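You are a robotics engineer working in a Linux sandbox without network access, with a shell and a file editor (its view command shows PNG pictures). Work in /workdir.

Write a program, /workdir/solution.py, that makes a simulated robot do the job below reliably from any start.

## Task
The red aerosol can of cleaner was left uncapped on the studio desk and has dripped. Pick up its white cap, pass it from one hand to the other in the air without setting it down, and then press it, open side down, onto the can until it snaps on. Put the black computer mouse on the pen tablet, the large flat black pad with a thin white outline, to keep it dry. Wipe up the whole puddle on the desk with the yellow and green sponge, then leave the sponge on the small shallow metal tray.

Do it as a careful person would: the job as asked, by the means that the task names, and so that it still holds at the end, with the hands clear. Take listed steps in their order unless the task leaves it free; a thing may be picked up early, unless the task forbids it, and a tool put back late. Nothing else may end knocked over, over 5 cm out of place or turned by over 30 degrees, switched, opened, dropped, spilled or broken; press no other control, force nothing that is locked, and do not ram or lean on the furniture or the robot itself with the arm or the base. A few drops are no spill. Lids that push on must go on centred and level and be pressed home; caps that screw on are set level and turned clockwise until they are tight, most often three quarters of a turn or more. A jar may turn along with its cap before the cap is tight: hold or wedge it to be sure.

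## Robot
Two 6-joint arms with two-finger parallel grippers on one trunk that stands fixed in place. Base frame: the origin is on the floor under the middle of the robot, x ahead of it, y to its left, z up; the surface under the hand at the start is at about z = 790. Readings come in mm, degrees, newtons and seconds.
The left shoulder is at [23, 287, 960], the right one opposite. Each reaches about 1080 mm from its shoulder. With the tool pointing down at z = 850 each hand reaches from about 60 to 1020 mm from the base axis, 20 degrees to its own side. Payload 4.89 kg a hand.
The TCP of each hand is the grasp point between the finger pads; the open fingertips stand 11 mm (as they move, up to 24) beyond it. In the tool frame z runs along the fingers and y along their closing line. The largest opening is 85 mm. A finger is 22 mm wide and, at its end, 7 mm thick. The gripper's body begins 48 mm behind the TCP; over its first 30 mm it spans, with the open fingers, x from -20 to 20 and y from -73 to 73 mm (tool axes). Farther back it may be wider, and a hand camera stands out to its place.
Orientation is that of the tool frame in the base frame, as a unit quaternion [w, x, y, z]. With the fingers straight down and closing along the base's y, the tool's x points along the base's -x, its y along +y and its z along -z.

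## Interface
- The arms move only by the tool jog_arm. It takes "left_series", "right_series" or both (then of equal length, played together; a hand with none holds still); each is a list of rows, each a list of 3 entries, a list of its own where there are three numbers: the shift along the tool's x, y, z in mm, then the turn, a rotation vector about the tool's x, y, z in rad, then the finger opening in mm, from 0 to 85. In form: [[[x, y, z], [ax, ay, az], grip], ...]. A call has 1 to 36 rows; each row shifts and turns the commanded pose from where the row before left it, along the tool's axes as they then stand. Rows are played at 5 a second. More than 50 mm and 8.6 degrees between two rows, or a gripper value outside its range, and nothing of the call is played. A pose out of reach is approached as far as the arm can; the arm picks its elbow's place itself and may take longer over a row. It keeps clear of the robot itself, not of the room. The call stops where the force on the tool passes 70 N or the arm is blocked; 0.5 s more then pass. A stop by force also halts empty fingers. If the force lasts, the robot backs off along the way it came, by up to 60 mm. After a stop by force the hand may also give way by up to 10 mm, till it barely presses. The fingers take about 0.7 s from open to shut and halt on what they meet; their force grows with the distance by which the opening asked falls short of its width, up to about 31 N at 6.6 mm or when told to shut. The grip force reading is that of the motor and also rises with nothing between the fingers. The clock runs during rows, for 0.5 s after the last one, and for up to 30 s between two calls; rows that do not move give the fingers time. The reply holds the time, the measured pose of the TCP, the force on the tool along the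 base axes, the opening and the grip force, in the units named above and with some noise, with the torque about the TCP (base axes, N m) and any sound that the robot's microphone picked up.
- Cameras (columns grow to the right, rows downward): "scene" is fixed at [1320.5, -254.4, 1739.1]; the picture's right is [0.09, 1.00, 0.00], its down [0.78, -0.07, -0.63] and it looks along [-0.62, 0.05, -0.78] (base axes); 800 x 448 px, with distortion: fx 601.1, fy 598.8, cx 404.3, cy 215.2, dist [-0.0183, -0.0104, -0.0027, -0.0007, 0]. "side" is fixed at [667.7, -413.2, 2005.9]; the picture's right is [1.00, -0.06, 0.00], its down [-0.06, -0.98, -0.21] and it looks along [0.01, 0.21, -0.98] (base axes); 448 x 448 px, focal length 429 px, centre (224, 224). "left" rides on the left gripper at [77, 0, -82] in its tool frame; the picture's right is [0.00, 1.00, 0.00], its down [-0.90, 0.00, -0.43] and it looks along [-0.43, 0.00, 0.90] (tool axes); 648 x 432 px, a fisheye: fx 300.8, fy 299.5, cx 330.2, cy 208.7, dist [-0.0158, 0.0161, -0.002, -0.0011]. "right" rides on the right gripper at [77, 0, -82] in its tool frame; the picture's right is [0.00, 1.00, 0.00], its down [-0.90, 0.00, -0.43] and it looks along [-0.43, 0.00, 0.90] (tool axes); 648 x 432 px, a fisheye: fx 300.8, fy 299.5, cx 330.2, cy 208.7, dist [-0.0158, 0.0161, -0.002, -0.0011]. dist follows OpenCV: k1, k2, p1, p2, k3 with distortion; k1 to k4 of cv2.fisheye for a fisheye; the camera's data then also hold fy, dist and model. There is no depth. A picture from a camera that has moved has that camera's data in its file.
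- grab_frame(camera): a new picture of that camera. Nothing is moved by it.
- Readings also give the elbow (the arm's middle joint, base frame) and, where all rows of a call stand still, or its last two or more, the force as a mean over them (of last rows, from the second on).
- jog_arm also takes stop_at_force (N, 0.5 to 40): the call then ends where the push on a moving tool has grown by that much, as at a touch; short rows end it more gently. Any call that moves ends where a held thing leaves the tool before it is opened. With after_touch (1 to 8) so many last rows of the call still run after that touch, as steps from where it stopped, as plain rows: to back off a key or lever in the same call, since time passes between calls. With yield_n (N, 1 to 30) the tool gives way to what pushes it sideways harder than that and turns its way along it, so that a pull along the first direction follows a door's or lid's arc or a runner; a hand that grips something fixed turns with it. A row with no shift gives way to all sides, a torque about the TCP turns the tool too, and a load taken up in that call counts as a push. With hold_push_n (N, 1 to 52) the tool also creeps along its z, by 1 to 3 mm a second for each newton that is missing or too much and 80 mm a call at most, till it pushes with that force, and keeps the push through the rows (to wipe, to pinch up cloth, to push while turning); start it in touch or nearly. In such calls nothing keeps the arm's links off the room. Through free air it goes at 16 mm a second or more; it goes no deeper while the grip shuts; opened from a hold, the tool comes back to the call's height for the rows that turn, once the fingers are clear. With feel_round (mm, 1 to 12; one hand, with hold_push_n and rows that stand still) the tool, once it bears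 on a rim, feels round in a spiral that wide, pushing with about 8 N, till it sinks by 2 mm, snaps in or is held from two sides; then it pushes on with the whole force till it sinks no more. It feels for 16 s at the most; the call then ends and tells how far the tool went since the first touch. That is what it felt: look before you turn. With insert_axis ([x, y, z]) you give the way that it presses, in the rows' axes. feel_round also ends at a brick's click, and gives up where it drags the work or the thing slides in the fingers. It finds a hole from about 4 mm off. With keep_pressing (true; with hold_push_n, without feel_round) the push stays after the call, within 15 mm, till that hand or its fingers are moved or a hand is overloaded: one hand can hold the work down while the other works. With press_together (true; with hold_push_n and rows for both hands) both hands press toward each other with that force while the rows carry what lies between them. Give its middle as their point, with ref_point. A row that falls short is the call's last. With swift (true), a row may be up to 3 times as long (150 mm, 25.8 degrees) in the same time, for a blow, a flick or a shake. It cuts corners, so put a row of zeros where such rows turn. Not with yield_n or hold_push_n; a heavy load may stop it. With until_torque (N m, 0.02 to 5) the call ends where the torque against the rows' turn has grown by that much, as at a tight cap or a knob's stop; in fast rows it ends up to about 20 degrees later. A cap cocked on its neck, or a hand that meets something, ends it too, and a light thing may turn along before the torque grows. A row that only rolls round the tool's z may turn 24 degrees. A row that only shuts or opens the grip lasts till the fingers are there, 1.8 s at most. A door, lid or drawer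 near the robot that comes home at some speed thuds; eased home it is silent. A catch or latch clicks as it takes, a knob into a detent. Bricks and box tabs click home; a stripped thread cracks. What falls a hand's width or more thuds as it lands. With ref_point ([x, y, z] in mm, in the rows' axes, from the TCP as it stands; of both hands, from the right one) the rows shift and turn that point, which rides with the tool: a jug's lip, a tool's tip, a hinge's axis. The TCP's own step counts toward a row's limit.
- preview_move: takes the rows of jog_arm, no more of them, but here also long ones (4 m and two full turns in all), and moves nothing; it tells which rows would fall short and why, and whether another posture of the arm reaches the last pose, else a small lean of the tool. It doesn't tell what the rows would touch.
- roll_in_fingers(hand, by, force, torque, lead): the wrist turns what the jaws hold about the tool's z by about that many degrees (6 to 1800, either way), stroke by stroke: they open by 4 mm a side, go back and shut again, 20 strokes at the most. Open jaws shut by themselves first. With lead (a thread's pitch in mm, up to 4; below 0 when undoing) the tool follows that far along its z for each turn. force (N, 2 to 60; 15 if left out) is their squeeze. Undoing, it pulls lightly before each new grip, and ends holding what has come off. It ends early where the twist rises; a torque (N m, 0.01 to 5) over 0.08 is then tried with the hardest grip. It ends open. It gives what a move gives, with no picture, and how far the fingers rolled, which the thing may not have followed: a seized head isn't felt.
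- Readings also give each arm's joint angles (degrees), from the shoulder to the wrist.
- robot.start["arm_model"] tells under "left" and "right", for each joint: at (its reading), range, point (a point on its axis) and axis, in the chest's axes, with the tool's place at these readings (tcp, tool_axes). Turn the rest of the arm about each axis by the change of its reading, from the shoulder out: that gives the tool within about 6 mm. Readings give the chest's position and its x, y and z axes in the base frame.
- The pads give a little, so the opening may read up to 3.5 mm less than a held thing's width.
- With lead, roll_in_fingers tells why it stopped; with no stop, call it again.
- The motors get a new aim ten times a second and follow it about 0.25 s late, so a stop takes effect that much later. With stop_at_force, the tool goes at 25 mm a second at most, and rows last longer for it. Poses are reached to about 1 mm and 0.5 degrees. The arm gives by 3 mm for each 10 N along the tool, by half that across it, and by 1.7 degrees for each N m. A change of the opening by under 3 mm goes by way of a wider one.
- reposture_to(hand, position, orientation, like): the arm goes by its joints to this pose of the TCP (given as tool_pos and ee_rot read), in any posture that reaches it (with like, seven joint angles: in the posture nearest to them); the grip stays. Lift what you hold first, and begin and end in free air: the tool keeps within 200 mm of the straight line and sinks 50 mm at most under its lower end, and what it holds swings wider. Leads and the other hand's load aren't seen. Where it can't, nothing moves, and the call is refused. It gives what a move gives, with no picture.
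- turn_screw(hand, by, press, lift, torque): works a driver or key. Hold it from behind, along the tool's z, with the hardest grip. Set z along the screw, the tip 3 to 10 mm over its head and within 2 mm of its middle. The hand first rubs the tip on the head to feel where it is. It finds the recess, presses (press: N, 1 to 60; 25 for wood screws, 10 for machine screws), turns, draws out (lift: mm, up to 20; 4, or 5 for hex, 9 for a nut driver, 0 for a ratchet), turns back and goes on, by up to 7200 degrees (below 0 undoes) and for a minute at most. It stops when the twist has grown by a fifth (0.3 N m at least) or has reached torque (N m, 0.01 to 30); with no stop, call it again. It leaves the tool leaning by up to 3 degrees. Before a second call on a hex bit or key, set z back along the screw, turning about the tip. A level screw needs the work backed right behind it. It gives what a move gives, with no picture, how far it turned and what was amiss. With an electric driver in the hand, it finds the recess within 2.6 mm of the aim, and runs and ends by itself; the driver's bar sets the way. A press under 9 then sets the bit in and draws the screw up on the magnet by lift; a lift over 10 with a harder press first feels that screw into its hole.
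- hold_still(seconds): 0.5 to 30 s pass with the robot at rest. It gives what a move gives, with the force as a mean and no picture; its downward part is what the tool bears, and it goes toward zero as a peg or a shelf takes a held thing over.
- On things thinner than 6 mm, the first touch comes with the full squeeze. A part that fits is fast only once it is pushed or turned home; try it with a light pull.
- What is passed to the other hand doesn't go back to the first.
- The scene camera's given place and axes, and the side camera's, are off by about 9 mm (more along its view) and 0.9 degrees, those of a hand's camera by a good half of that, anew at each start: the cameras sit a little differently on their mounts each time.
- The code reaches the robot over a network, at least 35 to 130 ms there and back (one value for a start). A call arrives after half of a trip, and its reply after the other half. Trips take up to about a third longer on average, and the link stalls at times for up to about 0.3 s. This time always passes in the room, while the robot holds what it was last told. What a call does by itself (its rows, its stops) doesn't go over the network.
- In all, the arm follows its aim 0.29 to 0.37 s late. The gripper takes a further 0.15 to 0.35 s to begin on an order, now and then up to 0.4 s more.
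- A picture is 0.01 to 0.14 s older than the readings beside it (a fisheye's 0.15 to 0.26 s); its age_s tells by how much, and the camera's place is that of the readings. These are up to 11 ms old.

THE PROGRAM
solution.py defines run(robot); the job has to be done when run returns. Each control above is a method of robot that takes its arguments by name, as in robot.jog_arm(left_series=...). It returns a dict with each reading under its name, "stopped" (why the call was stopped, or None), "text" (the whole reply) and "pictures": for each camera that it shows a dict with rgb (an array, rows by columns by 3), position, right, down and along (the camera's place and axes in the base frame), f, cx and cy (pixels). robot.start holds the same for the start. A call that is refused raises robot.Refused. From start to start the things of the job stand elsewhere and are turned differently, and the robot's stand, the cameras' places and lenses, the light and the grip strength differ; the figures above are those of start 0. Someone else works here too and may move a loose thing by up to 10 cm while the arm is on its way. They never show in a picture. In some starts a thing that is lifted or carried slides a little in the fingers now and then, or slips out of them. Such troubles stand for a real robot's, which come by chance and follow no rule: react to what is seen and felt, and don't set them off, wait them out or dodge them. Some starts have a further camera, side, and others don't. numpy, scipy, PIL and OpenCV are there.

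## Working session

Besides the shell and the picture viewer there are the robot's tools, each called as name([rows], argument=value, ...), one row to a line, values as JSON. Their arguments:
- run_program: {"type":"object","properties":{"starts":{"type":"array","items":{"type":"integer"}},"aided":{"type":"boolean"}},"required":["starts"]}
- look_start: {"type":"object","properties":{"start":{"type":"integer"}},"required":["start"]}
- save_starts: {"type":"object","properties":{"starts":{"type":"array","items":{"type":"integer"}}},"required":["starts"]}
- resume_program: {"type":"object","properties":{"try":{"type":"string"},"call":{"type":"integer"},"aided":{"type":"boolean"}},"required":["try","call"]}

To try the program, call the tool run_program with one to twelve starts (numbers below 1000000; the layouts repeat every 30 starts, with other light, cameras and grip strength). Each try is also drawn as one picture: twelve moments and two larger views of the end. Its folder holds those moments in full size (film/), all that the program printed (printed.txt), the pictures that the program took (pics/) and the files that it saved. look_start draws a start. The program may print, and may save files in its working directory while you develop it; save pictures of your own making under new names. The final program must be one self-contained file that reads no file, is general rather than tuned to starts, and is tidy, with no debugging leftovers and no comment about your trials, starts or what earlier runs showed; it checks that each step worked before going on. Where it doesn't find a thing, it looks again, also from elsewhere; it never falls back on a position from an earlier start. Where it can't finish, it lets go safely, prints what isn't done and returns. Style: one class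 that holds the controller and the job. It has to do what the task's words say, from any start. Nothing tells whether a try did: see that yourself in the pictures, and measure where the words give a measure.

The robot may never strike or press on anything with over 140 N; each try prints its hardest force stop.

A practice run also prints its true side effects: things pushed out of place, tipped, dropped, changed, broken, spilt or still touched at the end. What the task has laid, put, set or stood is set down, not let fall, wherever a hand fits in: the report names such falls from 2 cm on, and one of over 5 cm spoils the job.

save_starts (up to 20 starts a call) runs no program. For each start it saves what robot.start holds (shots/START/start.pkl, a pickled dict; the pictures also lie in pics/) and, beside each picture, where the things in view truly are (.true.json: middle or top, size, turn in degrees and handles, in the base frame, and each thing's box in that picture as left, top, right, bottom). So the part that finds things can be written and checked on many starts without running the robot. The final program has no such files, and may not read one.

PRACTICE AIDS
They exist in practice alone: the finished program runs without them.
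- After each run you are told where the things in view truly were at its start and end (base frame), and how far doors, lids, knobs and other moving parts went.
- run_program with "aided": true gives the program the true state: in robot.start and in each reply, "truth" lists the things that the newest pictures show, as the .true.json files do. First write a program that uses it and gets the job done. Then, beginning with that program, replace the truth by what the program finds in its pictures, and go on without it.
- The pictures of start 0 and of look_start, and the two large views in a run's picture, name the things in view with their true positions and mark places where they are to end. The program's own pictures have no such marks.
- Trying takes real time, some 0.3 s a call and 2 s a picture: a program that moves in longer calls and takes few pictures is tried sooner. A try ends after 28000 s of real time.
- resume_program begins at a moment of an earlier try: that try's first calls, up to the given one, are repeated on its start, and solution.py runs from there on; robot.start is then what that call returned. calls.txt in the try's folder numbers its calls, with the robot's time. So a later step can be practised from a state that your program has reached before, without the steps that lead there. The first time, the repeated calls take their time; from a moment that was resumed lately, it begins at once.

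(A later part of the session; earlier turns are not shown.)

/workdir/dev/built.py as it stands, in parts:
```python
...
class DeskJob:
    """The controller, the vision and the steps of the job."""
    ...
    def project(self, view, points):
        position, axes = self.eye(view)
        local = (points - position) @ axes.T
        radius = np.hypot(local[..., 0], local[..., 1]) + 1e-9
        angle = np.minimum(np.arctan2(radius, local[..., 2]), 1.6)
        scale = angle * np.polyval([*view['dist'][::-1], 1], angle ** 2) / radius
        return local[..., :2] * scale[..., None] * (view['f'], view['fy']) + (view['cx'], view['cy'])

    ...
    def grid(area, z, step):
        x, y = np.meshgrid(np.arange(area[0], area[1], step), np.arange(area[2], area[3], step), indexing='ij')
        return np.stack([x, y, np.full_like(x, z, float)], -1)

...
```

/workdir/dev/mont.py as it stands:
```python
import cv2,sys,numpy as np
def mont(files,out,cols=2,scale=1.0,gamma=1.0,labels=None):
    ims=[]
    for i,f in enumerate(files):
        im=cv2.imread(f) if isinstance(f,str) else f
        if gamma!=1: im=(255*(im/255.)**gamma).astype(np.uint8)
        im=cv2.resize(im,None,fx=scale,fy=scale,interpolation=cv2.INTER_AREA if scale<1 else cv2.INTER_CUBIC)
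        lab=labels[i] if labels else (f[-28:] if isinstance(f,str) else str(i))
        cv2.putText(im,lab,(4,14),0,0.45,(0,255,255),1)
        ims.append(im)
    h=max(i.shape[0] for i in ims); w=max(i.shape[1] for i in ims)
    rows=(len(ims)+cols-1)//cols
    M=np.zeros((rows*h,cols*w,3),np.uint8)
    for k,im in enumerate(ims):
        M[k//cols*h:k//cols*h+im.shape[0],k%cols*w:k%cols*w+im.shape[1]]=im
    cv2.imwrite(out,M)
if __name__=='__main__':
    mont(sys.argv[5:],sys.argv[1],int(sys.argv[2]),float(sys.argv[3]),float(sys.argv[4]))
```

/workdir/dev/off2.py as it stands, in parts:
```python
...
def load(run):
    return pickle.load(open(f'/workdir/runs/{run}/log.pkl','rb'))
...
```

View /workdir/dev/m1.png

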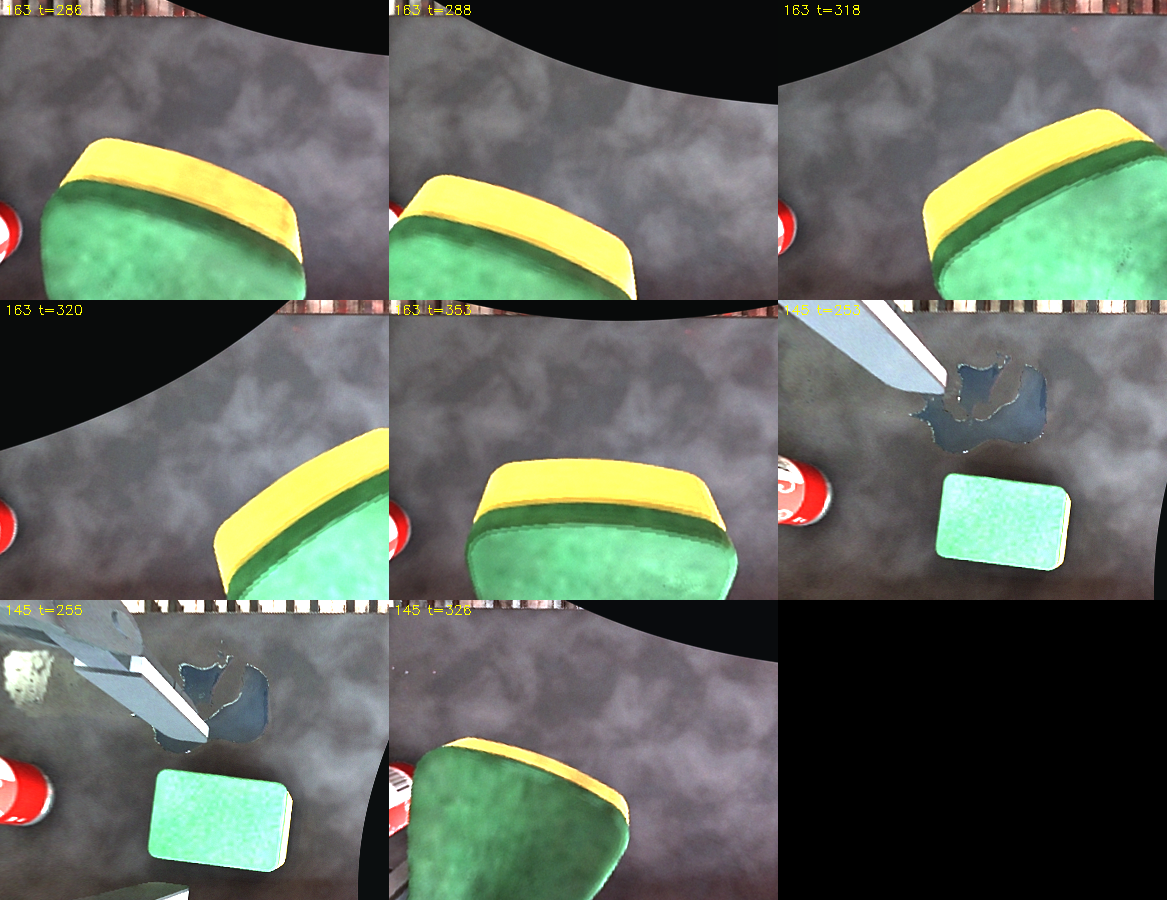

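View /workdir/runs/035_start163/film.png

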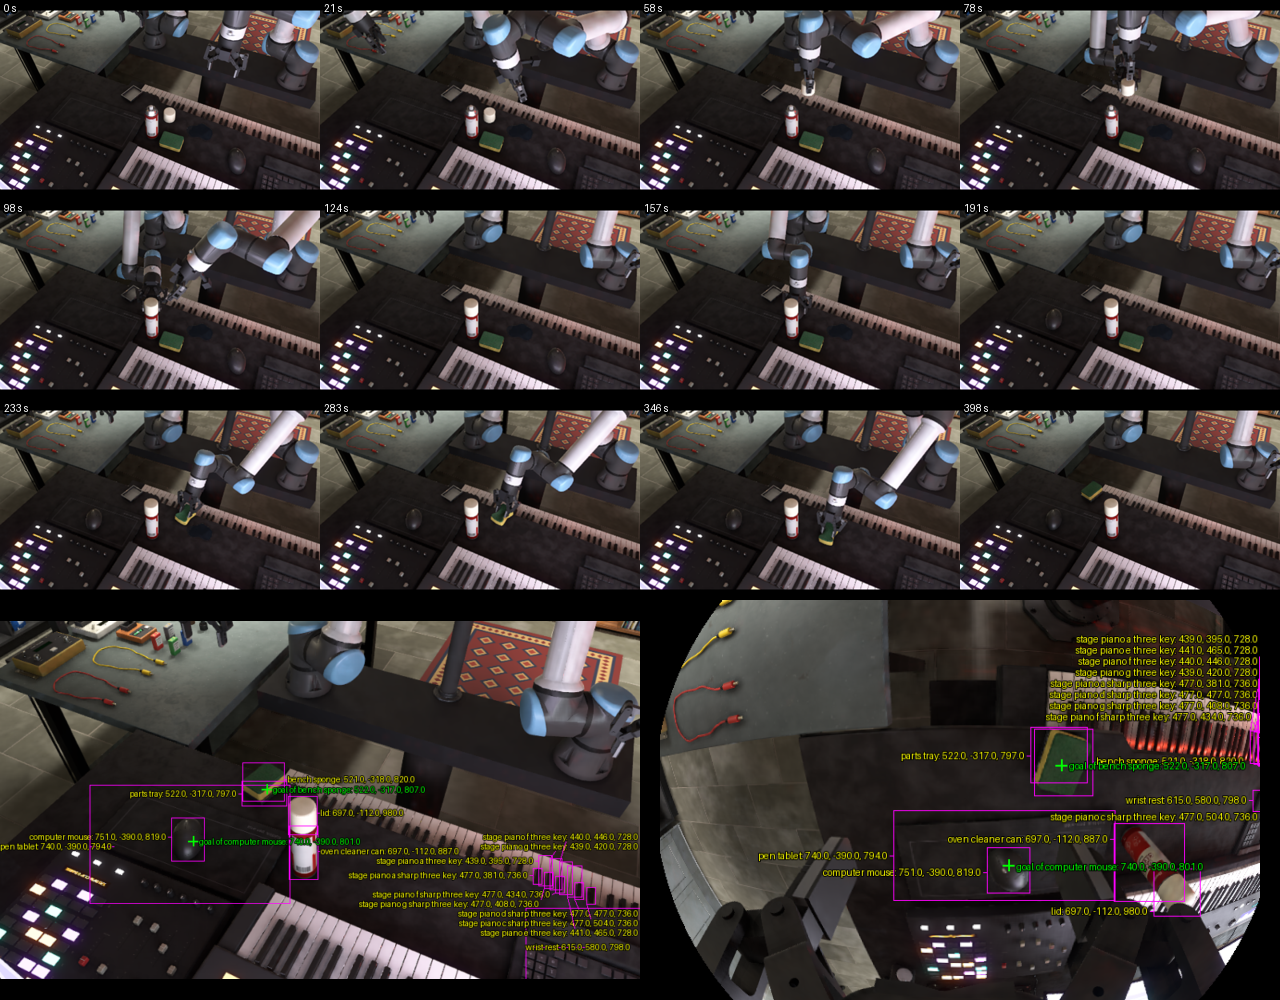

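```bash
cd /workdir; cat dev/p_plan.py; sed -n 50,75p runs/035_start145/calls.txt | cut -c1-200
```

```text
    # Planning

    def arm(self, hand, poses):
        """Balls (x, y, z, radius) that cover the hand's body, wrist and forearm, and how much reach is to spare."""
        side, axes = SIDE[hand], self.axes(poses)
        shoulder, up = np.array([60, 420 * side, 960]), np.array([0, 0, 1])
        wrist = poses[..., :3] - 242 * axes[..., 2]
        radius = np.maximum(np.linalg.norm((wrist - shoulder)[..., :2], axis=-1), 135)
        azimuth = np.radians(self.bearing(hand, wrist)) + side * np.arcsin(134 / radius)
        ahead = np.stack([np.cos(azimuth), np.sin(azimuth), 0 * azimuth], -1)
        across = np.cross(up, ahead)
        link = np.cross(axes[..., 2], across)
        bend = np.linalg.norm(link, axis=-1)
        link /= np.maximum(bend, 1e-6)[..., None]
        joint = wrist - 100 * link
        end = joint + 127 * side * across
        out, high = np.sum((end - shoulder) * ahead, -1), end[..., 2] - shoulder[2]
        span = np.hypot(out, high)
        rise = np.arctan2(high, out) + np.arccos(np.clip((425 ** 2 + span ** 2 - 392 ** 2) / (850 * span), -1, 1))
        elbow = shoulder + 425 * (np.cos(rise)[..., None] * ahead + np.sin(rise)[..., None] * up)
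        forearm = np.degrees(np.arctan2(np.sum((end - elbow) * ahead, -1), (end - elbow)[..., 2])) % 360
        fold = forearm + np.degrees(np.arctan2(link[..., 2], np.sum(link * ahead, -1)))
        spare = np.min([2 * (805 - span), 2 * (out - 200), 5 * (270 - fold), 200 * (bend - 0.55),
                        3 * (155 - abs(poses[..., 3] - np.degrees(azimuth)))], 0)
        body = np.array([(0, 0, -100, 42), (0, 0, -140, 42), (0, 0, -190, 45), (0, 0, -242, 50), (-38, 0, -88, 22),
                         (-38, 0, -105, 22), (48, 0, -102, 24), (77, 0, -97, 22)], float)
        centres = [poses[..., :3] + axes @ ball[:3] for ball in body] + [joint + 50 * link, joint - 15 * link]
        centres += [(joint + end) / 2] + [end + part * (elbow - end) for part in np.linspace(-0.03, 1, 9)]
        radii = np.r_[body[:, 3], np.full(len(centres) - len(body), 52)]
        centres = np.stack(centres, -2)
        return np.concatenate([centres, np.broadcast_to(radii[:, None], (*centres.shape[:-1], 1))], -1), spare

    def obstacles(self, skip):
        """What stands on the desk, as rounded boxes (x, y, yaw, half length, half width, corner radius, top)."""
        boxes = []
        for name, (x, y, z, yaw, _, _) in self.place.items():
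            if name not in skip:
                length, width, height = SIZE[name]
                corner = width / 2 if name in ('cap', 'can', 'mouse') else 0
                top = z + (CAP_SEAT + SIZE['cap'][2] if name == 'can' and self.capped else height)
                boxes.append((x, y, yaw, length / 2, width / 2, corner, top))
        if self.keys is not None:
            x, y = self.keys
            boxes += [(x + 298, y + 560, 0, 300, 600, 0, DESK + 68), (x + 335, y, 0, 300, 1500, 0, DESK + 80),
                      (x + 530, y, 0, 300, 1500, 0, DESK + 600)]
        return boxes

    def room(self, hand, poses, opening=None, skip=(), alone=False, lowest=-15):
        """How far the arm, the fingers and what they hold stay from everything else; below 0 out of reach too."""
        poses = np.asarray(poses, float)
        balls, spare = self.arm(hand, poses)
        points = np.concatenate(self.finger_parts(self.state[hand + '_opening'] if opening is None else opening))
        if self.load[hand]:
            points = np.concatenate([points, self.load[hand]['points'][::3]])
        points = poses[..., None, :3] + points @ np.swapaxes(self.axes(poses), -1, -2)
        cloud = np.concatenate([balls, np.concatenate([points, 0 * points[..., :1]], -1)], -2)
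        low = cloud[..., 2] - cloud[..., 3]
        gaps = np.full(low.shape, 2 * COMFORT)
        for x, y, yaw, length, width, corner, top in self.obstacles(skip):
            near = low < top + 2 * COMFORT
            p = cloud[near]
            local = (p[:, 0] - x + 1j * (p[:, 1] - y)) * np.exp(-1j * np.radians(yaw))
            u, v = abs(local.real) - length + corner, abs(local.imag) - width + corner
            aside = np.hypot(np.maximum(u, 0), np.maximum(v, 0)) + np.minimum(np.maximum(u, v), 0) - corner
            above = p[:, 2] - top
            gap = np.hypot(np.maximum(aside, 0), np.maximum(above, 0)) + np.minimum(np.maximum(aside, above), 0)
            gaps[near] = np.minimum(gaps[near], gap - p[:, 3])
        limits = [gaps.min(-1), spare, low[..., :balls.shape[-2]].min(-1) - DESK, 10 * (low.min(-1) - DESK - lowest)]
        if not alone:
            other = self.pose(self.other(hand))
            theirs = np.r_[self.arm(self.other(hand), other)[0], [(*self.backed(other, 40)[:3], 65)]]
            mine = cloud[..., np.r_[:balls.shape[-2], balls.shape[-2]:cloud.shape[-2]:9], None, :]
            apart = np.linalg.norm(mine[..., :3] - theirs[:, :3], axis=-1) - mine[..., 3] - theirs[:, 3]
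            limits.append(apart.min((-1, -2)))
        return np.min(limits, 0)

    @staticmethod
    def other(hand):
        return 'left' if hand == 'right' else 'right'

    def route(self, hand, goal):
        """A smooth path to a pose that keeps its distance, and keeps a load low and over the desk."""
        start = self.pose(hand)
        line = np.linspace(start, goal, 33)
        room = self.room(hand, line, lowest=15)
        if room.min() >= min(COMFORT, room[0], room[-1]) - 1:
            return line

        def price(paths):
            extra = 0
            if self.holder('sponge') == hand:
                extra = np.maximum(paths[..., 2] - self.load[hand]['height'] - DESK - 30, 0) / 30
                extra += np.maximum(self.front - paths[..., 0], 0) / 10
            return self.room(hand, paths, lowest=15), extra

        path = self.bend(line, price)
        if self.room(hand, path, lowest=10).min() < min(0, room[0], room[-1]) - 2:
            raise RuntimeError(f'the {hand} hand has no clear way')
        return path

    def bend(self, line, price):
        """Bends a line of poses so that it gets cheap; price gives each pose's room and its extra cost."""
        u = np.linspace(0, 1, len(line))[:, None]
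        bends = np.hstack([4 * u * (1 - u) ** 3, 6 * u ** 2 * (1 - u) ** 2, 4 * u ** 3 * (1 - u)])
        best = np.zeros((1, 3, 6))
        for spread in (170, 120, 80, 50, 30, 15):
            noise = self.random.normal(size=(90, 3, 6)) + self.random.normal(size=(90, 1, 6))
            trials = np.concatenate([best, best[self.random.integers(len(best), size=90)]
                                     + spread * noise * (0.7, 0.7, 0.7, 0.2, 0, 0)])
            paths = line + bends @ trials
            gaps, extra = price(paths)
            rates = 1 + 12 * np.clip(1 - gaps / COMFORT, 0, 3) ** 2 + 100 * (gaps < LEAST_ROOM) + extra
            steps = np.linalg.norm(np.diff(paths[..., :4], axis=-2), axis=-1)
            best = trials[np.argsort(np.sum((rates[:, 1:] + rates[:, :-1]) * (steps + 5) + steps ** 2 / 10, 1))[:5]]
        return line + bends @ best[0]

    def hover(self, hand, poses):
        """The poses at the height where the load just clears the desk, the puddle and the low things."""
        poses, load = np.array(poses, float), self.load[hand]
        points = np.concatenate([load['points'][36:72:2], *self.finger_parts(self.state[hand + '_opening'])[:2]])
        points = poses[..., None, :3] + points @ np.swapaxes(self.axes(poses), -1, -2)
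        rise = np.zeros(poses.shape[:-1])
        for name in set(LOW) & set(self.place):
            near = np.clip((32 - self.outside(name, points).min(-1)) / 20, 0, 1)
            rise = np.maximum(rise, near * (self.place[name][2] - DESK + SIZE[name][2] + 3))
        if len(self.wet):
            rise = np.maximum(rise, 6 * np.clip((90 - spatial.cKDTree(self.wet).query(poses[..., :2])[0]) / 25, 0, 1))
        poses[..., 2] = DESK + load['height'] + HOVER + rise
        return poses

    def low_route(self, hand, goal):
        """A path on which a load that slips has a short way down, to the dry desk as far as can be."""
        wet = spatial.cKDTree(self.wet if len(self.wet) else np.zeros((1, 2)))

        def price(paths):
            paths[:] = self.hover(hand, paths)
            extra = (paths[..., 2] - self.load[hand]['height'] - DESK - HOVER) / 5
            extra += np.maximum(self.front - paths[..., 0], 0) / 4
            extra += np.clip(50 - wet.query(paths[..., :2])[0], 0, 50) / 20
            return self.room(hand, paths, skip=LOW), extra

        path = self.bend(np.linspace(self.pose(hand), goal, 33), price)
        path = self.hover(hand, np.linspace(path[:-1], path[1:], 4)[1:].swapaxes(0, 1).reshape(-1, 6))
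        room = self.room(hand, path, skip=LOW)
        if room.min() < min(0, room[0], room[-1]) - 2:
            raise RuntimeError(f'the {hand} hand has no clear way')
        return path

    def pick_best(self, poses, rooms, faults, what):
        """Of poses with enough room, the one with the greatest merit."""
        merit = self.merit(rooms, faults)
        if not np.isfinite(merit.max()):
            raise RuntimeError(f'there is no room {what}')
        return poses.reshape(-1, 6)[merit.argmax()]

    def view_pose(self, hand, point, distance, aside, direction):
        """A pose from which the hand's camera sees a point in about this direction, past what the hand holds."""
        now = self.pose(hand)
        aim = np.array([-0.02, 0, 1] if self.load[hand] else [-0.3, 0, 0.95])
        turns = self.bearing(hand, np.asarray(point)) + np.arange(-90, 91, 15)
        yaw, pitch, more = np.array(list(itertools.product(turns, (-20, -10, 0, 15, 30), (0, 50, 100)))).T
        poses = np.stack([0 * yaw, 0 * yaw, 0 * yaw, yaw, pitch, 0 * yaw], -1)
        sight = self.axes(poses) @ aim
        poses[:, :3] = np.r_[point[:2], DESK] - sight * (distance + more[:, None]) - self.axes(poses) @ CAMERA
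        faults = 0.4 * np.degrees(np.arccos(np.clip(sight @ direction, -1, 1))) + more / 10
        faults += abs(self.wrap(yaw - now[3] - aside)) / 20
        if 'can' in self.place:
            rays = np.r_[point[:2], DESK] - sight[:, None] * np.arange(20, 240, 20)[:, None]
            faults += np.maximum(90 - np.linalg.norm(rays[..., :2] - self.place['can'][:2], axis=-1).min(1), 0) / 4
        return self.pick_best(poses, self.room(hand, poses), faults, 'to look from')

    def grasps(self, name, place, styles):
        """The poses that grip a thing at a place in these styles (turn from the thing's yaw, pitch)."""
        turn, pitch = np.moveaxis(np.asarray(styles, float), -1, 0)
        poses = np.stack(np.broadcast_arrays(*place[:3], place[3] + turn, pitch, 0), -1)
        if name == 'cap':
            return self.backed(self.raised(poses, 28), 5) if self.tilt else self.raised(poses, CAP_GRIP)
        turned = np.swapaxes(self.axes(poses), -1, -2)
        shut, wide = (np.concatenate(self.finger_parts(opening)[:2]) @ turned for opening in (SIZE[name][1], 85))
        tips = np.full(turn.shape, place[2] + (0.5 if name == 'mouse' else 15))
        for other in {'tablet', 'tray'} & set(self.place):
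            over = self.outside(other, place[:3] + wide).min(-1) < 4
            tips = np.maximum(tips, over * (DESK + SIZE[other][2] + 0.5))
        poses[..., 2] = tips - shut[..., 2].min(-1)
        return poses

    def grasp_room(self, hand, name, poses, skip=()):
        """The least room at grasps, on the way down to them and above them."""
        stages = np.stack([poses, self.backed(poses, 45), self.backed(poses, 100)])
        return self.room(hand, stages, OPEN[name], (name, *skip), alone=True).min(0)

    def goals(self, target):
        """Places for a thing on the tablet, on the tray or at the puddle, each with a fault."""
        if target == 'puddle':
            return [(np.r_[self.puddle.mean(0), DESK, yaw], abs(yaw) / 15) for yaw in range(-90, 91, 30)]
        x, y, _, yaw = self.place[target][:4]
        top = DESK + SIZE[target][2]
        if target == 'tray':
            return [(np.array([x, y, top, yaw + turn]), 0) for turn in (-180, 0, 180)]
        goals = []
        for along, across, turn in itertools.product(range(-120, 121, 60), range(-44, 45, 22), range(-150, 151, 30)):
            if abs(across) + np.hypot(59 * np.sin(np.radians(turn - yaw)), 37 * np.cos(np.radians(turn - yaw))) < 85:
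                place = np.r_[self.placed([along, across, 0], self.place[target])[:2], top, turn]
                goals.append((place, abs(along) / 10 + abs(across) / 4))
        return goals

    def relays(self, hand, name):
        """Dry free places on the desk where the other hand can take a thing over, each with a fault."""
        places = [np.array([x + dx, y + dy, DESK, yaw]) for x, y in self.spare for dx in (-20, 10, 40)
                  for dy in (-30, 0, 30) for yaw in range(-150, 151, 30)]
        places = [p for p in places if self.clearance(name, p) > 20]
        if not places:
            return []
        poses = np.array([self.grasps(name, p, [(turn, 0) for turn in (-180, 0, 180)]) for p in places])
        rooms = self.grasp_room(self.other(hand), name, poses).max(1)
        return [(p, 20 + COMFORT - min(room, COMFORT)) for p, room in zip(places, rooms) if room > 10]

    def clearance(self, name, place):
        """How far a thing put at a place stays from the puddle and from all other things."""
        points = self.placed(self.solid(name)[:72] * (1, 1, 0), np.r_[place[:4], 0, 0])[:, :2]
        gaps = [self.outside(other, points).min() for other in self.place if other != name]
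        return min(gaps + [spatial.distance.cdist(points, self.wet).min(initial=100) - 5])

    def put_options(self, hand, name, target, pitches):
        """For each goal and each pitch of the hand, the pose that sets a thing down, its room and its fault."""
        goals = self.goals(target)
        count = len(goals)
        goals += self.relays(hand, name) if target != 'puddle' else []
        poses = np.array([self.grasps(name, place, [(0, pitch) for pitch in pitches]) for place, _ in goals])
        rooms = np.concatenate([self.grasp_room(hand, name, part, skip)
                                for part, skip in ((poses[:count], (target,)), (poses[count:], ())) if len(part)])
        return poses, rooms, np.array([fault for _, fault in goals])[:, None]

    @staticmethod
    def merit(rooms, faults=0):
        """How good poses are, from their room and their faults; minus infinity without enough room."""
        return np.where(rooms >= LEAST_ROOM, COMFORT * np.sqrt(np.clip(rooms / COMFORT, 0, 1)) - faults, -np.inf)

    def choose_grasp(self, name, targets, margin):
        """The hand and the style of grasp with which a thing is best picked up and brought to its targets."""
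        pitches = np.array([0, -10, 10, -20, 20])
        styles = np.array([[(turn, pitch) for pitch in pitches] for turn in (-360, -180, 0, 180, 360)])
        poses = self.grasps(name, self.place[name], styles)
        options = []
        for hand in SIDE:
            merit = self.merit(self.grasp_room(hand, name, poses) - margin,
                               abs(pitches) / 2.5 + abs(poses[..., 3] - self.bearing(hand, poses)) / 40)
            for target in targets:
                merit += self.merit(*self.put_options(hand, name, target, pitches)[1:]).max(0)
            options.append((merit.max(), hand, styles.reshape(-1, 2)[merit.argmax()]))
        merit, hand, style = max(options, key=lambda option: option[0])
        return (hand, style) if np.isfinite(merit) else (None, None)

    def choose_tip(self, hands):
        """The hand, style of grasp and last pose that tip a fallen cap toward upright or lay it ready for that."""
        place = self.place['cap']
        spots = [np.array([x + dx, y + dy, DESK, 0]) for x, y in self.spare for dx in (0, 30, 60)
                 for dy in range(-90, 91, 30)]
        spots = sorted(spots, key=lambda spot: -self.clearance('cap', spot))[:6]
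        faults = np.array([[max(30 - self.clearance('cap', spot), 0) / 2] for spot in spots])
        pitches = [(p, p - 90 * np.sign(p)) for p in (-60, -45, -30, 30, 45, 60)] + [(p, p) for p in (-20, 0, 20)]
        options = []
        for hand, (before, after) in itertools.product(hands, pitches):
            styles = [(turn, before) for turn in (range(-360, 361, 180) if self.tilt == 90 else range(-180, 181, 20))]
            starts = self.grasps('cap', place, styles)
            ends = np.array([self.grasps('cap', p, [(yaw, after) for yaw in range(-160, 161, 20)]) for p in spots])
            tops = np.einsum('abij,nj->nabi', self.axes(ends), self.cap_axis(place) @ self.axes(starts))
            merit = self.merit(self.grasp_room(hand, 'cap', ends), faults) + tops @ (-15, 0, 60)
            merit += self.merit(self.grasp_room(hand, 'cap', starts))[:, None, None]
            start, spot, yaw = np.unravel_index(merit.argmax(), merit.shape)
            options.append((merit.max(), hand, styles[start], ends[spot, yaw]))
        merit, *plan = max(options, key=lambda option: option[0])
        return plan if np.isfinite(merit) else (None, None, None)

    def choose_drag(self, name):
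        """The hand and the two poses between which fingertips on its top draw a thing into the open."""
        place, options = self.place[name], []
        turns = range(-180, 181, 30) if name == 'cap' else (-360, -180, 0, 180, 360)
        for direction, distance in itertools.product(np.exp(1j * np.radians(range(0, 360, 30))), (25, 45, 70)):
            shift = distance * np.array([direction.real, direction.imag, 0, 0, 0, 0])
            gap = min(self.clearance(name, place + part * shift) for part in (0.5, 1))
            if gap < min(self.clearance(name, place), 12) or place[0] + shift[0] < min(self.front + 20, place[0]):
                continue
            grasps = self.grasps(name, place + shift, [(turn, 0) for turn in turns])
            after = max(self.grasp_room(hand, name, grasps).max() for hand in SIDE)
            options.append((self.merit(after - 10, distance / 10), shift))
        merit, shift = max(options, key=lambda option: option[0], default=(-np.inf, np.zeros(6)))
        starts = np.array([(*place[:2], place[2] + SIZE[name][2] + 23, yaw, 0, 0) for yaw in range(-150, 151, 15)])
        stages = [self.raised(starts + part * shift, height) for part in (0, 1) for height in (-5, 60)]
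        for hand in sorted(SIDE, key=lambda hand: -SIDE[hand] * place[1]):
            rooms = self.room(hand, stages, 20, (name,), alone=True).min(0)
            if np.isfinite(merit) and rooms.max() > LEAST_ROOM:
                start = self.pick_best(starts, rooms, abs(starts[:, 3]) / 30, f'to draw the {name} out')
                return hand, start, start + shift
        return None, None, None

    def strokes(self, hand, last_yaw):
        """Overlapping lanes over the wet points, the outer ones first, that bend round what stands near."""
        pose, load, step = self.pose(hand), self.load[hand], 6.0
        best, chosen = -np.inf, None
        for yaw, lean in itertools.product(np.arange(-150, 151, 15), (0, -12, 12)):
            turn = np.exp(1j * np.radians(yaw))
            wet = (self.wet @ (1, 1j)) / turn
            across = np.arange(wet.real.min() - 42, wet.real.max() + 42, step)
            along = np.arange(wet.imag.min() - 46, wet.imag.max() + 58, 2 * step)
            cells = (across + 1j * along[:, None]) * turn
            poses = np.stack(np.broadcast_arrays(cells.real, cells.imag, DESK + load['height'] - 4, yaw,
                                                 load['pitch'] + lean, 0), -1)
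            rooms = self.room(hand, poses, alone=True, lowest=-30)
            labels, count = ndimage.label((rooms > 8) & (cells.real > self.front - 12))
            free = labels == 1 + np.argmax(np.bincount(labels.ravel(), minlength=2)[1:])
            rows = np.flatnonzero(free.any(1))
            if len(rows) < 3:
                continue
            half = max(np.ptp(wet.real) / 2 - 18, 0)
            lanes, passes = [], 0
            for lane in (wet.real.min() + wet.real.max()) / 2 + np.linspace(-half, half, int(half / 14) + 2):
                columns = np.argmin(abs(across - lane) + 1e3 * ~free[rows], 1)
                offset = abs(wet.real - np.interp(wet.imag, along[rows], across[columns]))
                passes += np.clip((46 - offset) / 16, 0, 1) * (wet.imag > along[rows[0]]) * (wet.imag < along[rows[-1]])
                lanes.append((poses[rows, columns], np.minimum(rooms[rows, columns], COMFORT).mean()))
            lanes = sorted([lanes[0], lanes[-1]], key=lambda lane: lane[1]) + lanes[1:-1]
            merit = 300 * np.mean(np.minimum(passes, 1)) + 10 * np.mean(np.minimum(passes, 2))
            merit += np.mean([room for _, room in lanes]) / 4
            merit -= abs(yaw - pose[3]) / 60 + abs(self.wrap(yaw, 180)) / 30 + abs(lean) / 8
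            if last_yaw is not None:
                merit += min(abs(self.wrap(yaw - last_yaw, 180)), 45) / 8
            lanes = [lane[::1 - 2 * (number % 2)] for number, (lane, _) in enumerate(lanes)]
            path = np.concatenate(lanes)
            if merit > best and self.room(hand, np.linspace(path[:-1], path[1:], 6), alone=True, lowest=-30).min() > 4:
                best, chosen = merit, lanes
        if chosen is None:
            raise RuntimeError('there is no room to wipe')
        return chosen
50 123.7 s grab_frame
51 133.0 s jog_arm
52 134.1 s jog_arm
53 134.3 s grab_frame
54 136.5 s jog_arm
55 136.7 s grab_frame
56 140.4 s jog_arm
57 142.7 s jog_arm
58 144.0 s jog_arm
59 152.4 s jog_arm
60 154.7 s jog_arm
61 157.8 s jog_arm
62 158.0 s grab_frame
63 160.7 s jog_arm
64 160.8 s grab_frame
65 163.1 s jog_arm
66 163.3 s grab_frame
67 166.8 s jog_arm
68 168.7 s jog_arm
69 170.2 s jog_arm
70 185.4 s jog_arm
71 192.7 s jog_arm
72 192.8 s grab_frame
73 195.4 s jog_arm
74 197.1 s jog_arm
75 200.0 s jog_arm
```

View /workdir/runs/035_start145/film.png

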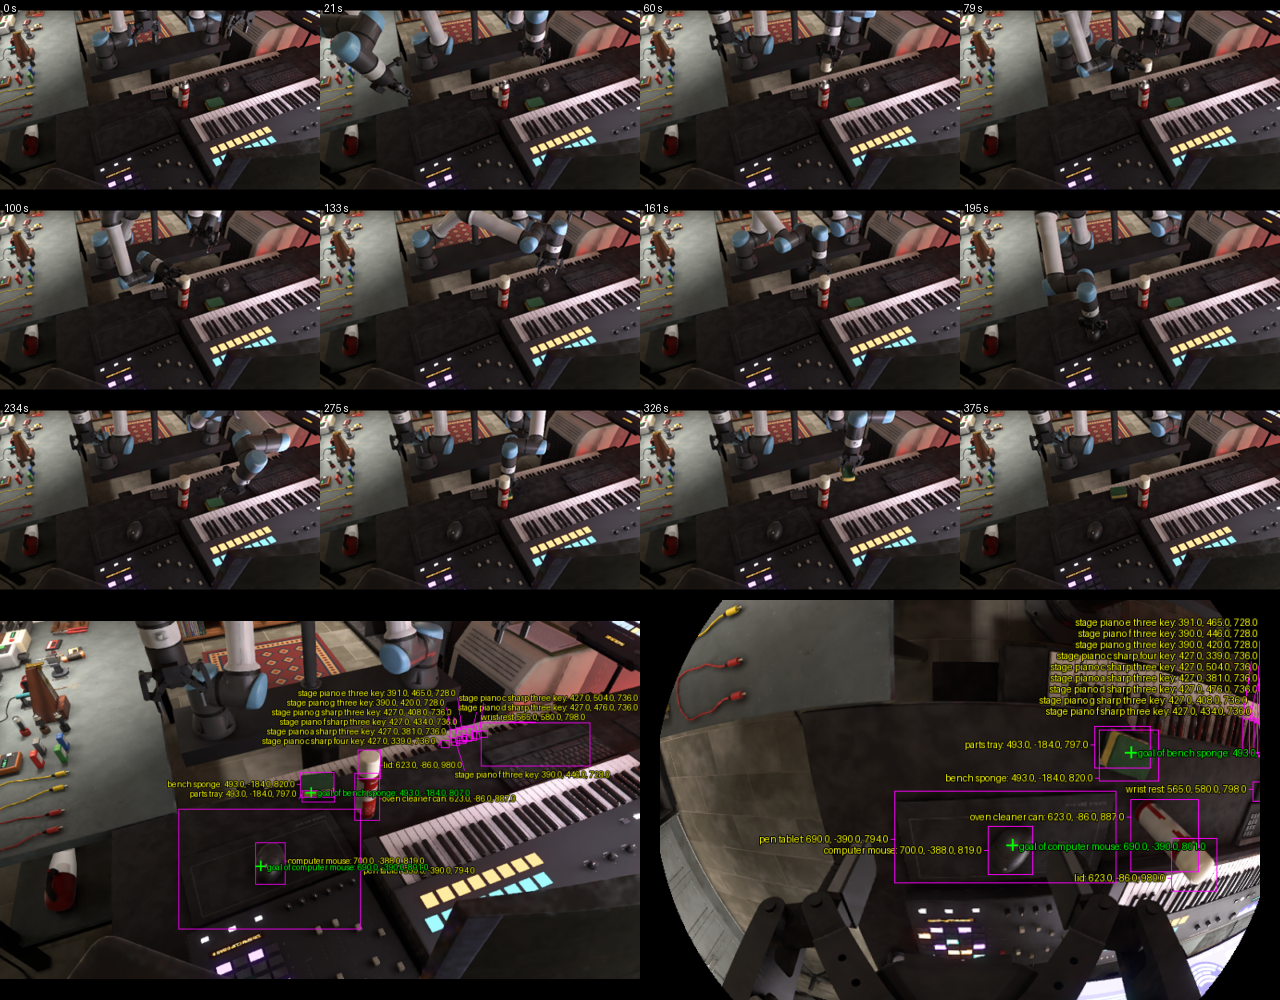

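```bash
cd /workdir; cat > dev/t_seq.py <<'END'
import sys,glob,json,re,os; sys.path.insert(0,'/workdir/dev')
import numpy as np, cv2, built
from mont import mont
class R: start=None
j=built.DeskJob(R)
def view(f):
    c=json.load(open(f[:-4]+'.json')); hand=f[:-4].split('_')[-1]
    return dict(c,hand=hand,position=np.array(c['position']),axes=np.array([c[k] for k in('right','down','along')]),bgr=cv2.imread(f))
def top(v,area):
    g=j.grid(area,790.,1.25); p=j.project(v,g).astype(np.float32)
    im=cv2.remap(v['bgr'],p,None,cv2.INTER_CUBIC).astype(np.float32)
    m=np.median(im.reshape(-1,3),0); im=np.clip((im+8)/(m+8),0,3)
    return np.clip(110*im**1.3,0,255).astype(np.uint8)
ims=[];labs=[]
run=sys.argv[1]; t0,t1=map(float,sys.argv[2:4])
d=f'/workdir/runs/{run}/'
pics=sorted([f for f in glob.glob(d+'pics/*.png') if not os.path.basename(f).startswith('000')],key=lambda f:int(os.path.basename(f).split('_')[0]))
ts=[float(l.split()[1]) for l in open(d+'calls.txt') if 'grab_frame' in l]
txt=open(d+'printed.txt').read()
cap=[float(x) for x in re.search(r'cap is at \[(.*?)\]',txt).group(1).split()]
area=(cap[0]-100,cap[0]+180,cap[1]-100,cap[1]+380)
for f,t in zip(pics,ts):
    if t0<t<t1: ims.append(top(view(f),area)); labs.append(run[-3:]+f' t={t:.0f} '+f[-9:-4])
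mont(ims,'/workdir/dev/m1.png',3,1.0,1.0,labs)
END
python3 dev/t_seq.py 035_start145 120 235
```

```text
(no output)
```

View /workdir/dev/m1.png

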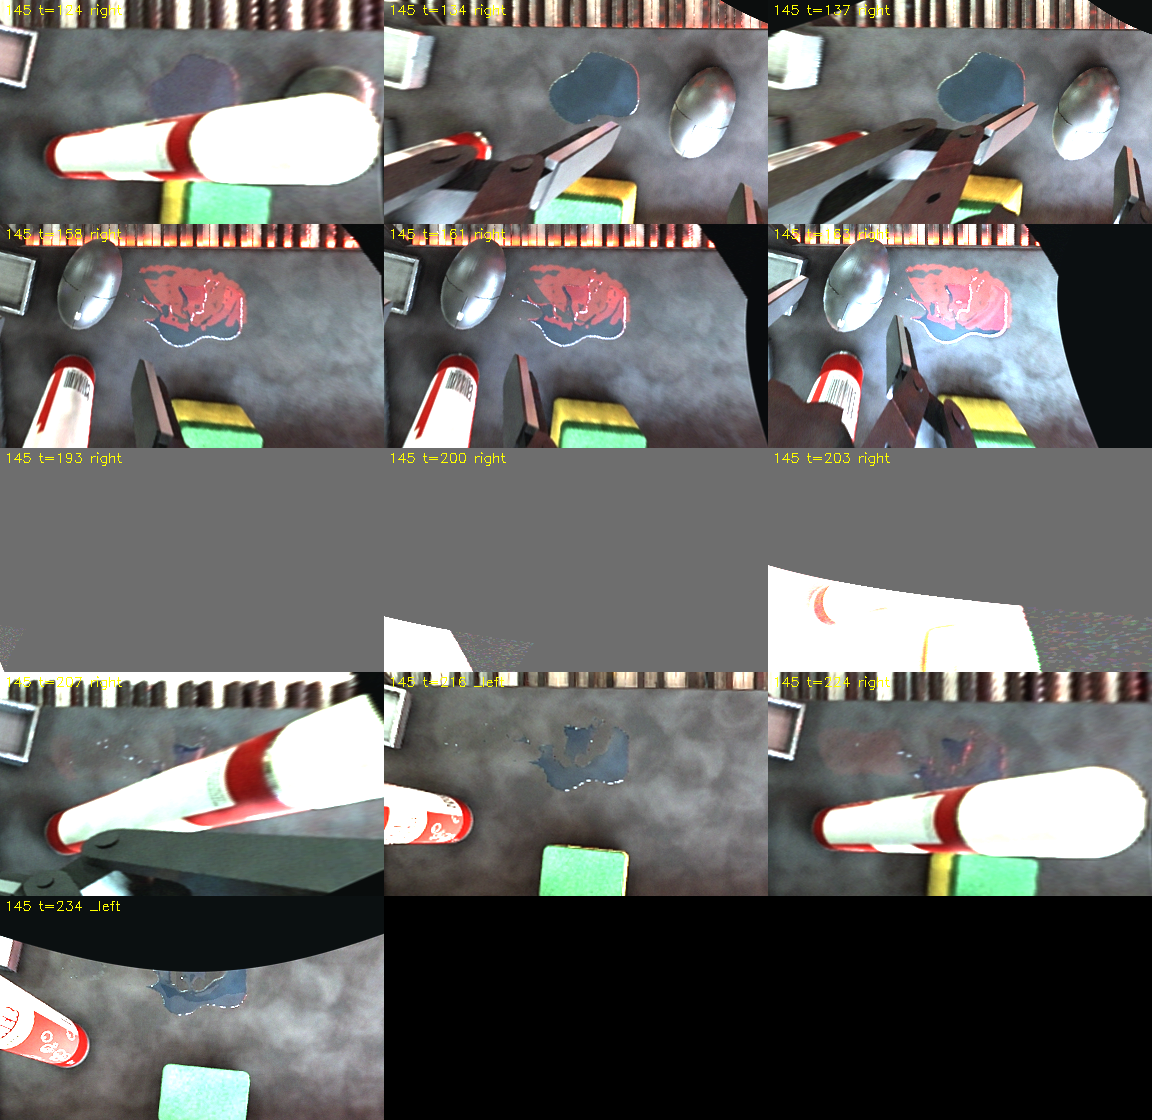

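```bash
cd /workdir; cat > solution.py <<'END'
import numpy as np
def show(r,tag):
    print(tag,r['time'],r['right_tool_pos'],r['right_opening'],r['right_gripper_force'],r['right_force'],r['right_torque'],r.get('stopped'),[t for t in r.get('truth') or [] if 'mouse' in t['name']])
def run(robot):
    show(robot.start,'start')
    show(robot.hold_still(seconds=0.5),'still')
    for c in ('right','scene'):
        r=robot.grab_frame(camera=c); print([t for t in r.get('truth') or [] if 'mouse' in t['name']])
END
sed -n 52,66p runs/035_start143/calls.txt
```

```text
52 129.5 s grab_frame
53 131.9 s jog_arm
54 131.9 s grab_frame
55 135.7 s jog_arm
56 138.2 s jog_arm
57 139.5 s jog_arm
58 151.6 s jog_arm
59 152.8 s jog_arm
60 155.7 s jog_arm
61 158.6 s jog_arm
62 159.8 s jog_arm
63 159.9 s grab_frame
64 162.7 s jog_arm
65 162.8 s grab_frame
66 165.1 s jog_arm
```

resume_program(try="035_start145", call=58, aided=true)

```text
start 145: the program ran to its end; ended at 146 s after 3 calls; force stops 0; side effects: mouse is still touched; bench sponge was laid on the spill, not wiped over it; picture: runs/036_start145/film.png
truly, at the start (base frame, mm): lid middle [530.0, -80.0, 816.0], turned -90.0 degrees; oven cleaner can middle [623.0, -84.0, 887.0], turned 117.0 degrees; computer mouse middle [565.0, 223.0, 811.0], turned -114.0 degrees; pen tablet middle [690.0, -390.0, 794.0], turned -87.0 degrees; bench sponge middle [689.0, 85.0, 806.0]; parts tray middle [493.0, -184.0, 797.0], turned -103.0 degrees; workstation c five key middle [829.0, 226.0, 854.0], turned to -0.0 degrees (shut 0.0, open 3.0); workstation d five key middle [829.0, 200.0, 854.0], turned to -0.0 degrees (shut 0.0, open 3.0); workstation b four key middle [828.0, 245.0, 854.0],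 turned to -0.0 degrees (shut 0.0, open 3.0); workstation e five key middle [829.0, 174.0, 854.0], turned to -0.0 degrees (shut 0.0, open 3.0); workstation a four key middle [827.0, 270.0, 854.0], turned to -0.0 degrees (shut 0.0, open 3.0); workstation f five key middle [828.0, 155.0, 854.0], turned to -0.0 degrees (shut 0.0, open 3.0); workstation g five key middle [827.0, 130.0, 854.0], turned to -0.0 degrees (shut 0.0, open 3.0); workstation g four key middle [827.0, 295.0, 854.0], turned to -0.0 degrees (shut 0.0, open 3.0); workstation a five key middle [827.0, 105.0, 854.0], turned to -0.0 degrees (shut 0.0, open 3.0); workstation f four key middle [828.0, 320.0, 854.0], turned to -0.0 degrees (shut 0.0, open 3.0)
truly, at the end (base frame, mm): lid middle [623.0, -86.0, 980.0], turned -99.0 degrees; oven cleaner can middle [623.0, -86.0, 887.0], turned 117.0 degrees; computer mouse middle [565.0, 224.0, 819.0], turned -114.0 degrees; pen tablet middle [690.0, -390.0, 794.0], turned -87.0 degrees; bench sponge middle [689.0, 85.0, 806.0]; parts tray middle [493.0, -184.0, 797.0], turned -103.0 degrees; stage piano a sharp four key middle [427.0, 216.0, 736.0], turned to -0.0 degrees (shut 0.0, open 3.0); stage piano g sharp four key middle [427.0, 243.0, 736.0], turned to -0.0 degrees (shut 0.0, open 3.0); stage piano f sharp four key middle [427.0, 269.0, 736.0], turned to -0.0 degrees (shut 0.0, open 3.0); stage piano c sharp five key middle [427.0, 174.0, 736.0], turned to -0.0 degrees (shut 0.0, open 3.0); stage piano d sharp five key middle [427.0, 146.0, 736.0], turned to -0.0 degrees (shut 0.0, open 3.0); stage piano d sharp four key middle [427.0, 311.0, 736.0], turned to -0.0 degrees (shut 0.0, open 3.0); stage piano middle [496.0, 355.0, 691.0], turned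 -90.0 degrees; stage piano a four key middle [390.0, 230.0, 728.0], turned to -0.0 degrees (shut 0.0, open 3.0); stage piano b four key middle [390.0, 205.0, 728.0], turned to -0.0 degrees (shut 0.0, open 3.0); stage piano c sharp four key middle [427.0, 339.0, 736.0], turned to -0.0 degrees (shut 0.0, open 3.0)
truly, parts that move: workstation c five key turns from 0 (shut) to 3 (open) degrees: -0 at the start, -0 to -0 on the way, -0 at the end; workstation d five key turns from 0 (shut) to 3 (open) degrees: -0 at the start, -0 to -0 on the way, -0 at the end; workstation b four key turns from 0 (shut) to 3 (open) degrees: -0 at the start, -0 to -0 on the way, -0 at the end; workstation e five key turns from 0 (shut) to 3 (open) degrees: -0 at the start, -0 to -0 on the way, -0 at the end; workstation a four key turns from 0 (shut) to 3 (open) degrees: -0 at the start, -0 to -0 on the way, -0 at the end; workstation f five key turns from 0 (shut) to 3 (open) degrees: -0 at the start, -0 to -0 on the way, -0 at the end; workstation g five key turns from 0 (shut) to 3 (open) degrees: -0 at the start, -0 to -0 on the way, -0 at the end; workstation g four key turns from 0 (shut) to 3 (open) degrees: -0 at the start, -0 to -0 on the way, -0 at the end
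start 144.0 [564.9, 224.2, 813.4] 74.0 29.9 [-0.2, -0.3, -1.3] [0.03, -0.03, -0.04] None [{'name': 'computer mouse', 'centre': [565.0, 224.0, 819.0], 'size': [74.0, 118.0, 42.0], 'yaw': -114.0, 'tilt': 0, 'foot_top_z': [798.0, 840.0]}]
still 145.2 [564.9, 224.2, 813.5] 74.0 29.5 [0.2, 0.2, -1.9] [-0.01, 0.0, -0.01] None [{'name': 'computer mouse', 'centre': [565.0, 224.0, 819.0], 'size': [74.0, 118.0, 42.0], 'yaw': -114.0, 'tilt': 0, 'foot_top_z': [798.0, 840.0]}]
[{'name': 'computer mouse', 'centre': [565.0, 224.0, 819.0], 'size': [74.0, 118.0, 42.0], 'yaw': -114.0, 'tilt': 0, 'foot_top_z': [798.0, 840.0]}]
[{'name': 'computer mouse', 'centre': [565.0, 224.0, 819.0], 'size': [74.0, 118.0, 42.0], 'yaw': -114.0, 'tilt': 0, 'foot_top_z': [798.0, 840.0]}]
```

resume_program(try="035_start145", call=59, aided=true)

```text
start 145: the program ran to its end; ended at 154 s after 3 calls; force stops 0; side effects: mouse is still touched; bench sponge was laid on the spill, not wiped over it; picture: runs/037_start145/film.png
truly, at the start (base frame, mm): lid middle [530.0, -80.0, 816.0], turned -90.0 degrees; oven cleaner can middle [623.0, -84.0, 887.0], turned 117.0 degrees; computer mouse middle [565.0, 223.0, 811.0], turned -114.0 degrees; pen tablet middle [690.0, -390.0, 794.0], turned -87.0 degrees; bench sponge middle [689.0, 85.0, 806.0]; parts tray middle [493.0, -184.0, 797.0], turned -103.0 degrees; workstation c five key middle [829.0, 226.0, 854.0], turned to -0.0 degrees (shut 0.0, open 3.0); workstation d five key middle [829.0, 200.0, 854.0], turned to -0.0 degrees (shut 0.0, open 3.0); workstation b four key middle [828.0, 245.0, 854.0], turned to -0.0 degrees (shut 0.0, open 3.0); workstation e five key middle [829.0, 174.0, 854.0], turned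 to -0.0 degrees (shut 0.0, open 3.0); workstation a four key middle [827.0, 270.0, 854.0], turned to -0.0 degrees (shut 0.0, open 3.0); workstation f five key middle [828.0, 155.0, 854.0], turned to -0.0 degrees (shut 0.0, open 3.0); workstation g five key middle [827.0, 130.0, 854.0], turned to -0.0 degrees (shut 0.0, open 3.0); workstation g four key middle [827.0, 295.0, 854.0], turned to -0.0 degrees (shut 0.0, open 3.0); workstation a five key middle [827.0, 105.0, 854.0], turned to -0.0 degrees (shut 0.0, open 3.0); workstation f four key middle [828.0, 320.0, 854.0], turned to -0.0 degrees (shut 0.0, open 3.0)
truly, at the end (base frame, mm): lid middle [623.0, -86.0, 980.0], turned -99.0 degrees; oven cleaner can middle [623.0, -86.0, 887.0], turned 117.0 degrees; computer mouse middle [502.0, -64.0, 826.0], turned -107.0 degrees; pen tablet middle [690.0, -390.0, 794.0], turned -87.0 degrees; bench sponge middle [689.0, 85.0, 806.0]; parts tray middle [493.0, -184.0, 797.0], turned -103.0 degrees; stage piano f sharp six key middle [427.0, -61.0, 736.0], turned to -0.0 degrees (shut 0.0, open 3.0); stage piano g sharp six key middle [427.0, -88.0, 736.0], turned to -0.0 degrees (shut 0.0, open 3.0); stage piano d sharp six key middle [427.0, -19.0, 736.0], turned to -0.0 degrees (shut 0.0, open 3.0); stage piano a sharp six key middle [427.0, -114.0, 736.0], turned to -0.0 degrees (shut 0.0, open 3.0); stage piano c sharp six key middle [427.0, 9.0, 736.0], turned to -0.0 degrees (shut 0.0, open 3.0); stage piano f six key middle [390.0, -50.0, 728.0], turned to -0.0 degrees (shut 0.0, open 3.0); stage piano g six key middle [389.0, -75.0, 728.0], turned to -0.0 degrees (shut 0.0, open 3.0); stage piano c sharp seven key middle [427.0, -156.0, 736.0], turned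 to -0.0 degrees (shut 0.0, open 3.0); stage piano e six key middle [391.0, -31.0, 728.0], turned to -0.0 degrees (shut 0.0, open 3.0); stage piano a six key middle [389.0, -100.0, 728.0], turned to -0.0 degrees (shut 0.0, open 3.0)
truly, parts that move: workstation c five key turns from 0 (shut) to 3 (open) degrees: -0 at the start, -0 to -0 on the way, -0 at the end; workstation d five key turns from 0 (shut) to 3 (open) degrees: -0 at the start, -0 to -0 on the way, -0 at the end; workstation b four key turns from 0 (shut) to 3 (open) degrees: -0 at the start, -0 to -0 on the way, -0 at the end; workstation e five key turns from 0 (shut) to 3 (open) degrees: -0 at the start, -0 to -0 on the way, -0 at the end; workstation a four key turns from 0 (shut) to 3 (open) degrees: -0 at the start, -0 to -0 on the way, -0 at the end; workstation f five key turns from 0 (shut) to 3 (open) degrees: -0 at the start, -0 to -0 on the way, -0 at the end; workstation g five key turns from 0 (shut) to 3 (open) degrees: -0 at the start, -0 to -0 on the way, -0 at the end; workstation g four key turns from 0 (shut) to 3 (open) degrees: -0 at the start, -0 to -0 on the way, -0 at the end
start 152.4 [501.5, -63.6, 820.9] 74.0 29.9 [-0.2, -0.3, -1.3] [0.03, -0.03, -0.04] None [{'name': 'computer mouse', 'centre': [502.0, -64.0, 826.0], 'size': [74.0, 118.0, 42.0], 'yaw': -107.0, 'tilt': 0, 'foot_top_z': [805.0, 848.0]}]
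still 153.5 [501.5, -63.5, 820.8] 74.0 29.5 [0.2, 0.2, -1.9] [-0.01, 0.0, -0.01] None [{'name': 'computer mouse', 'centre': [502.0, -64.0, 826.0], 'size': [74.0, 118.0, 42.0], 'yaw': -107.0, 'tilt': 0, 'foot_top_z': [805.0, 848.0]}]
[{'name': 'computer mouse', 'centre': [502.0, -64.0, 826.0], 'size': [74.0, 118.0, 42.0], 'yaw': -107.0, 'tilt': 0, 'foot_top_z': [805.0, 848.0]}]
[{'name': 'computer mouse', 'centre': [502.0, -64.0, 826.0], 'size': [74.0, 118.0, 42.0], 'yaw': -107.0, 'tilt': 0, 'foot_top_z': [805.0, 848.0]}]
```

```bash
cd /workdir; ls runs/035_start145 runs/037_start145; cat > dev/t_after.py <<'END'
# top view of the puddle in the review after the mouse step
import sys,glob,json,re,os; sys.path.insert(0,'/workdir/dev')
import numpy as np, cv2, built
from mont import mont
class R: start=None
j=built.DeskJob(R)
def view(f):
    c=json.load(open(f[:-4]+'.json')); hand=f[:-4].split('_')[-1]
    return dict(c,hand=hand,position=np.array(c['position']),axes=np.array([c[k] for k in('right','down','along')]),bgr=cv2.imread(f))
def top(v,area):
    g=j.grid(area,790.,1.25); p=j.project(v,g).astype(np.float32)
    im=cv2.remap(v['bgr'],p,None,cv2.INTER_CUBIC).astype(np.float32)
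    m=np.median(im.reshape(-1,3),0); im=np.clip((im+8)/(m+8),0,3)
    return np.clip(110*im**1.3,0,255).astype(np.uint8)
ims=[];labs=[]
for run in sys.argv[1:]:
    d=f'/workdir/runs/{run}/'
    if not os.path.exists(d+'pics'): d=f'/workdir/dev/keep/{run[-3:]}/'
    pics=sorted([f for f in glob.glob(d+'pics/*.png') if not os.path.basename(f).startswith('000')],key=lambda f:int(os.path.basename(f).split('_')[0]))
    if not pics: continue
    ts=[float(l.split()[1]) for l in open(d+'calls.txt') if 'grab_frame' in l]
    txt=open(d+'printed.txt').read()
    m=re.search(r'([\d.]+) s: done: put the mouse',txt)
    if not m: continue
    t=float(m.group(1)); k=min(i for i,x in enumerate(ts) if x>t+0.5)
    cap=[float(x) for x in re.search(r'cap is at \[(.*?)\]',txt).group(1).split()]
    area=(cap[0]-90,cap[0]+110,cap[1]-20,cap[1]+320)
    ims.append(top(view(pics[k]),area)); labs.append(run[-3:])
mont(ims,'/workdir/dev/m1.png',4,1.0,1.0,labs)
END
python3 dev/t_after.py $(cd runs; ls -d 035_* 031_*)
```

```text
runs/035_start145:
calls.txt
film
film.png
pics
printed.txt
solution.py

runs/037_start145:
calls.txt
film
film.png
pics
printed.txt
solution.py
```

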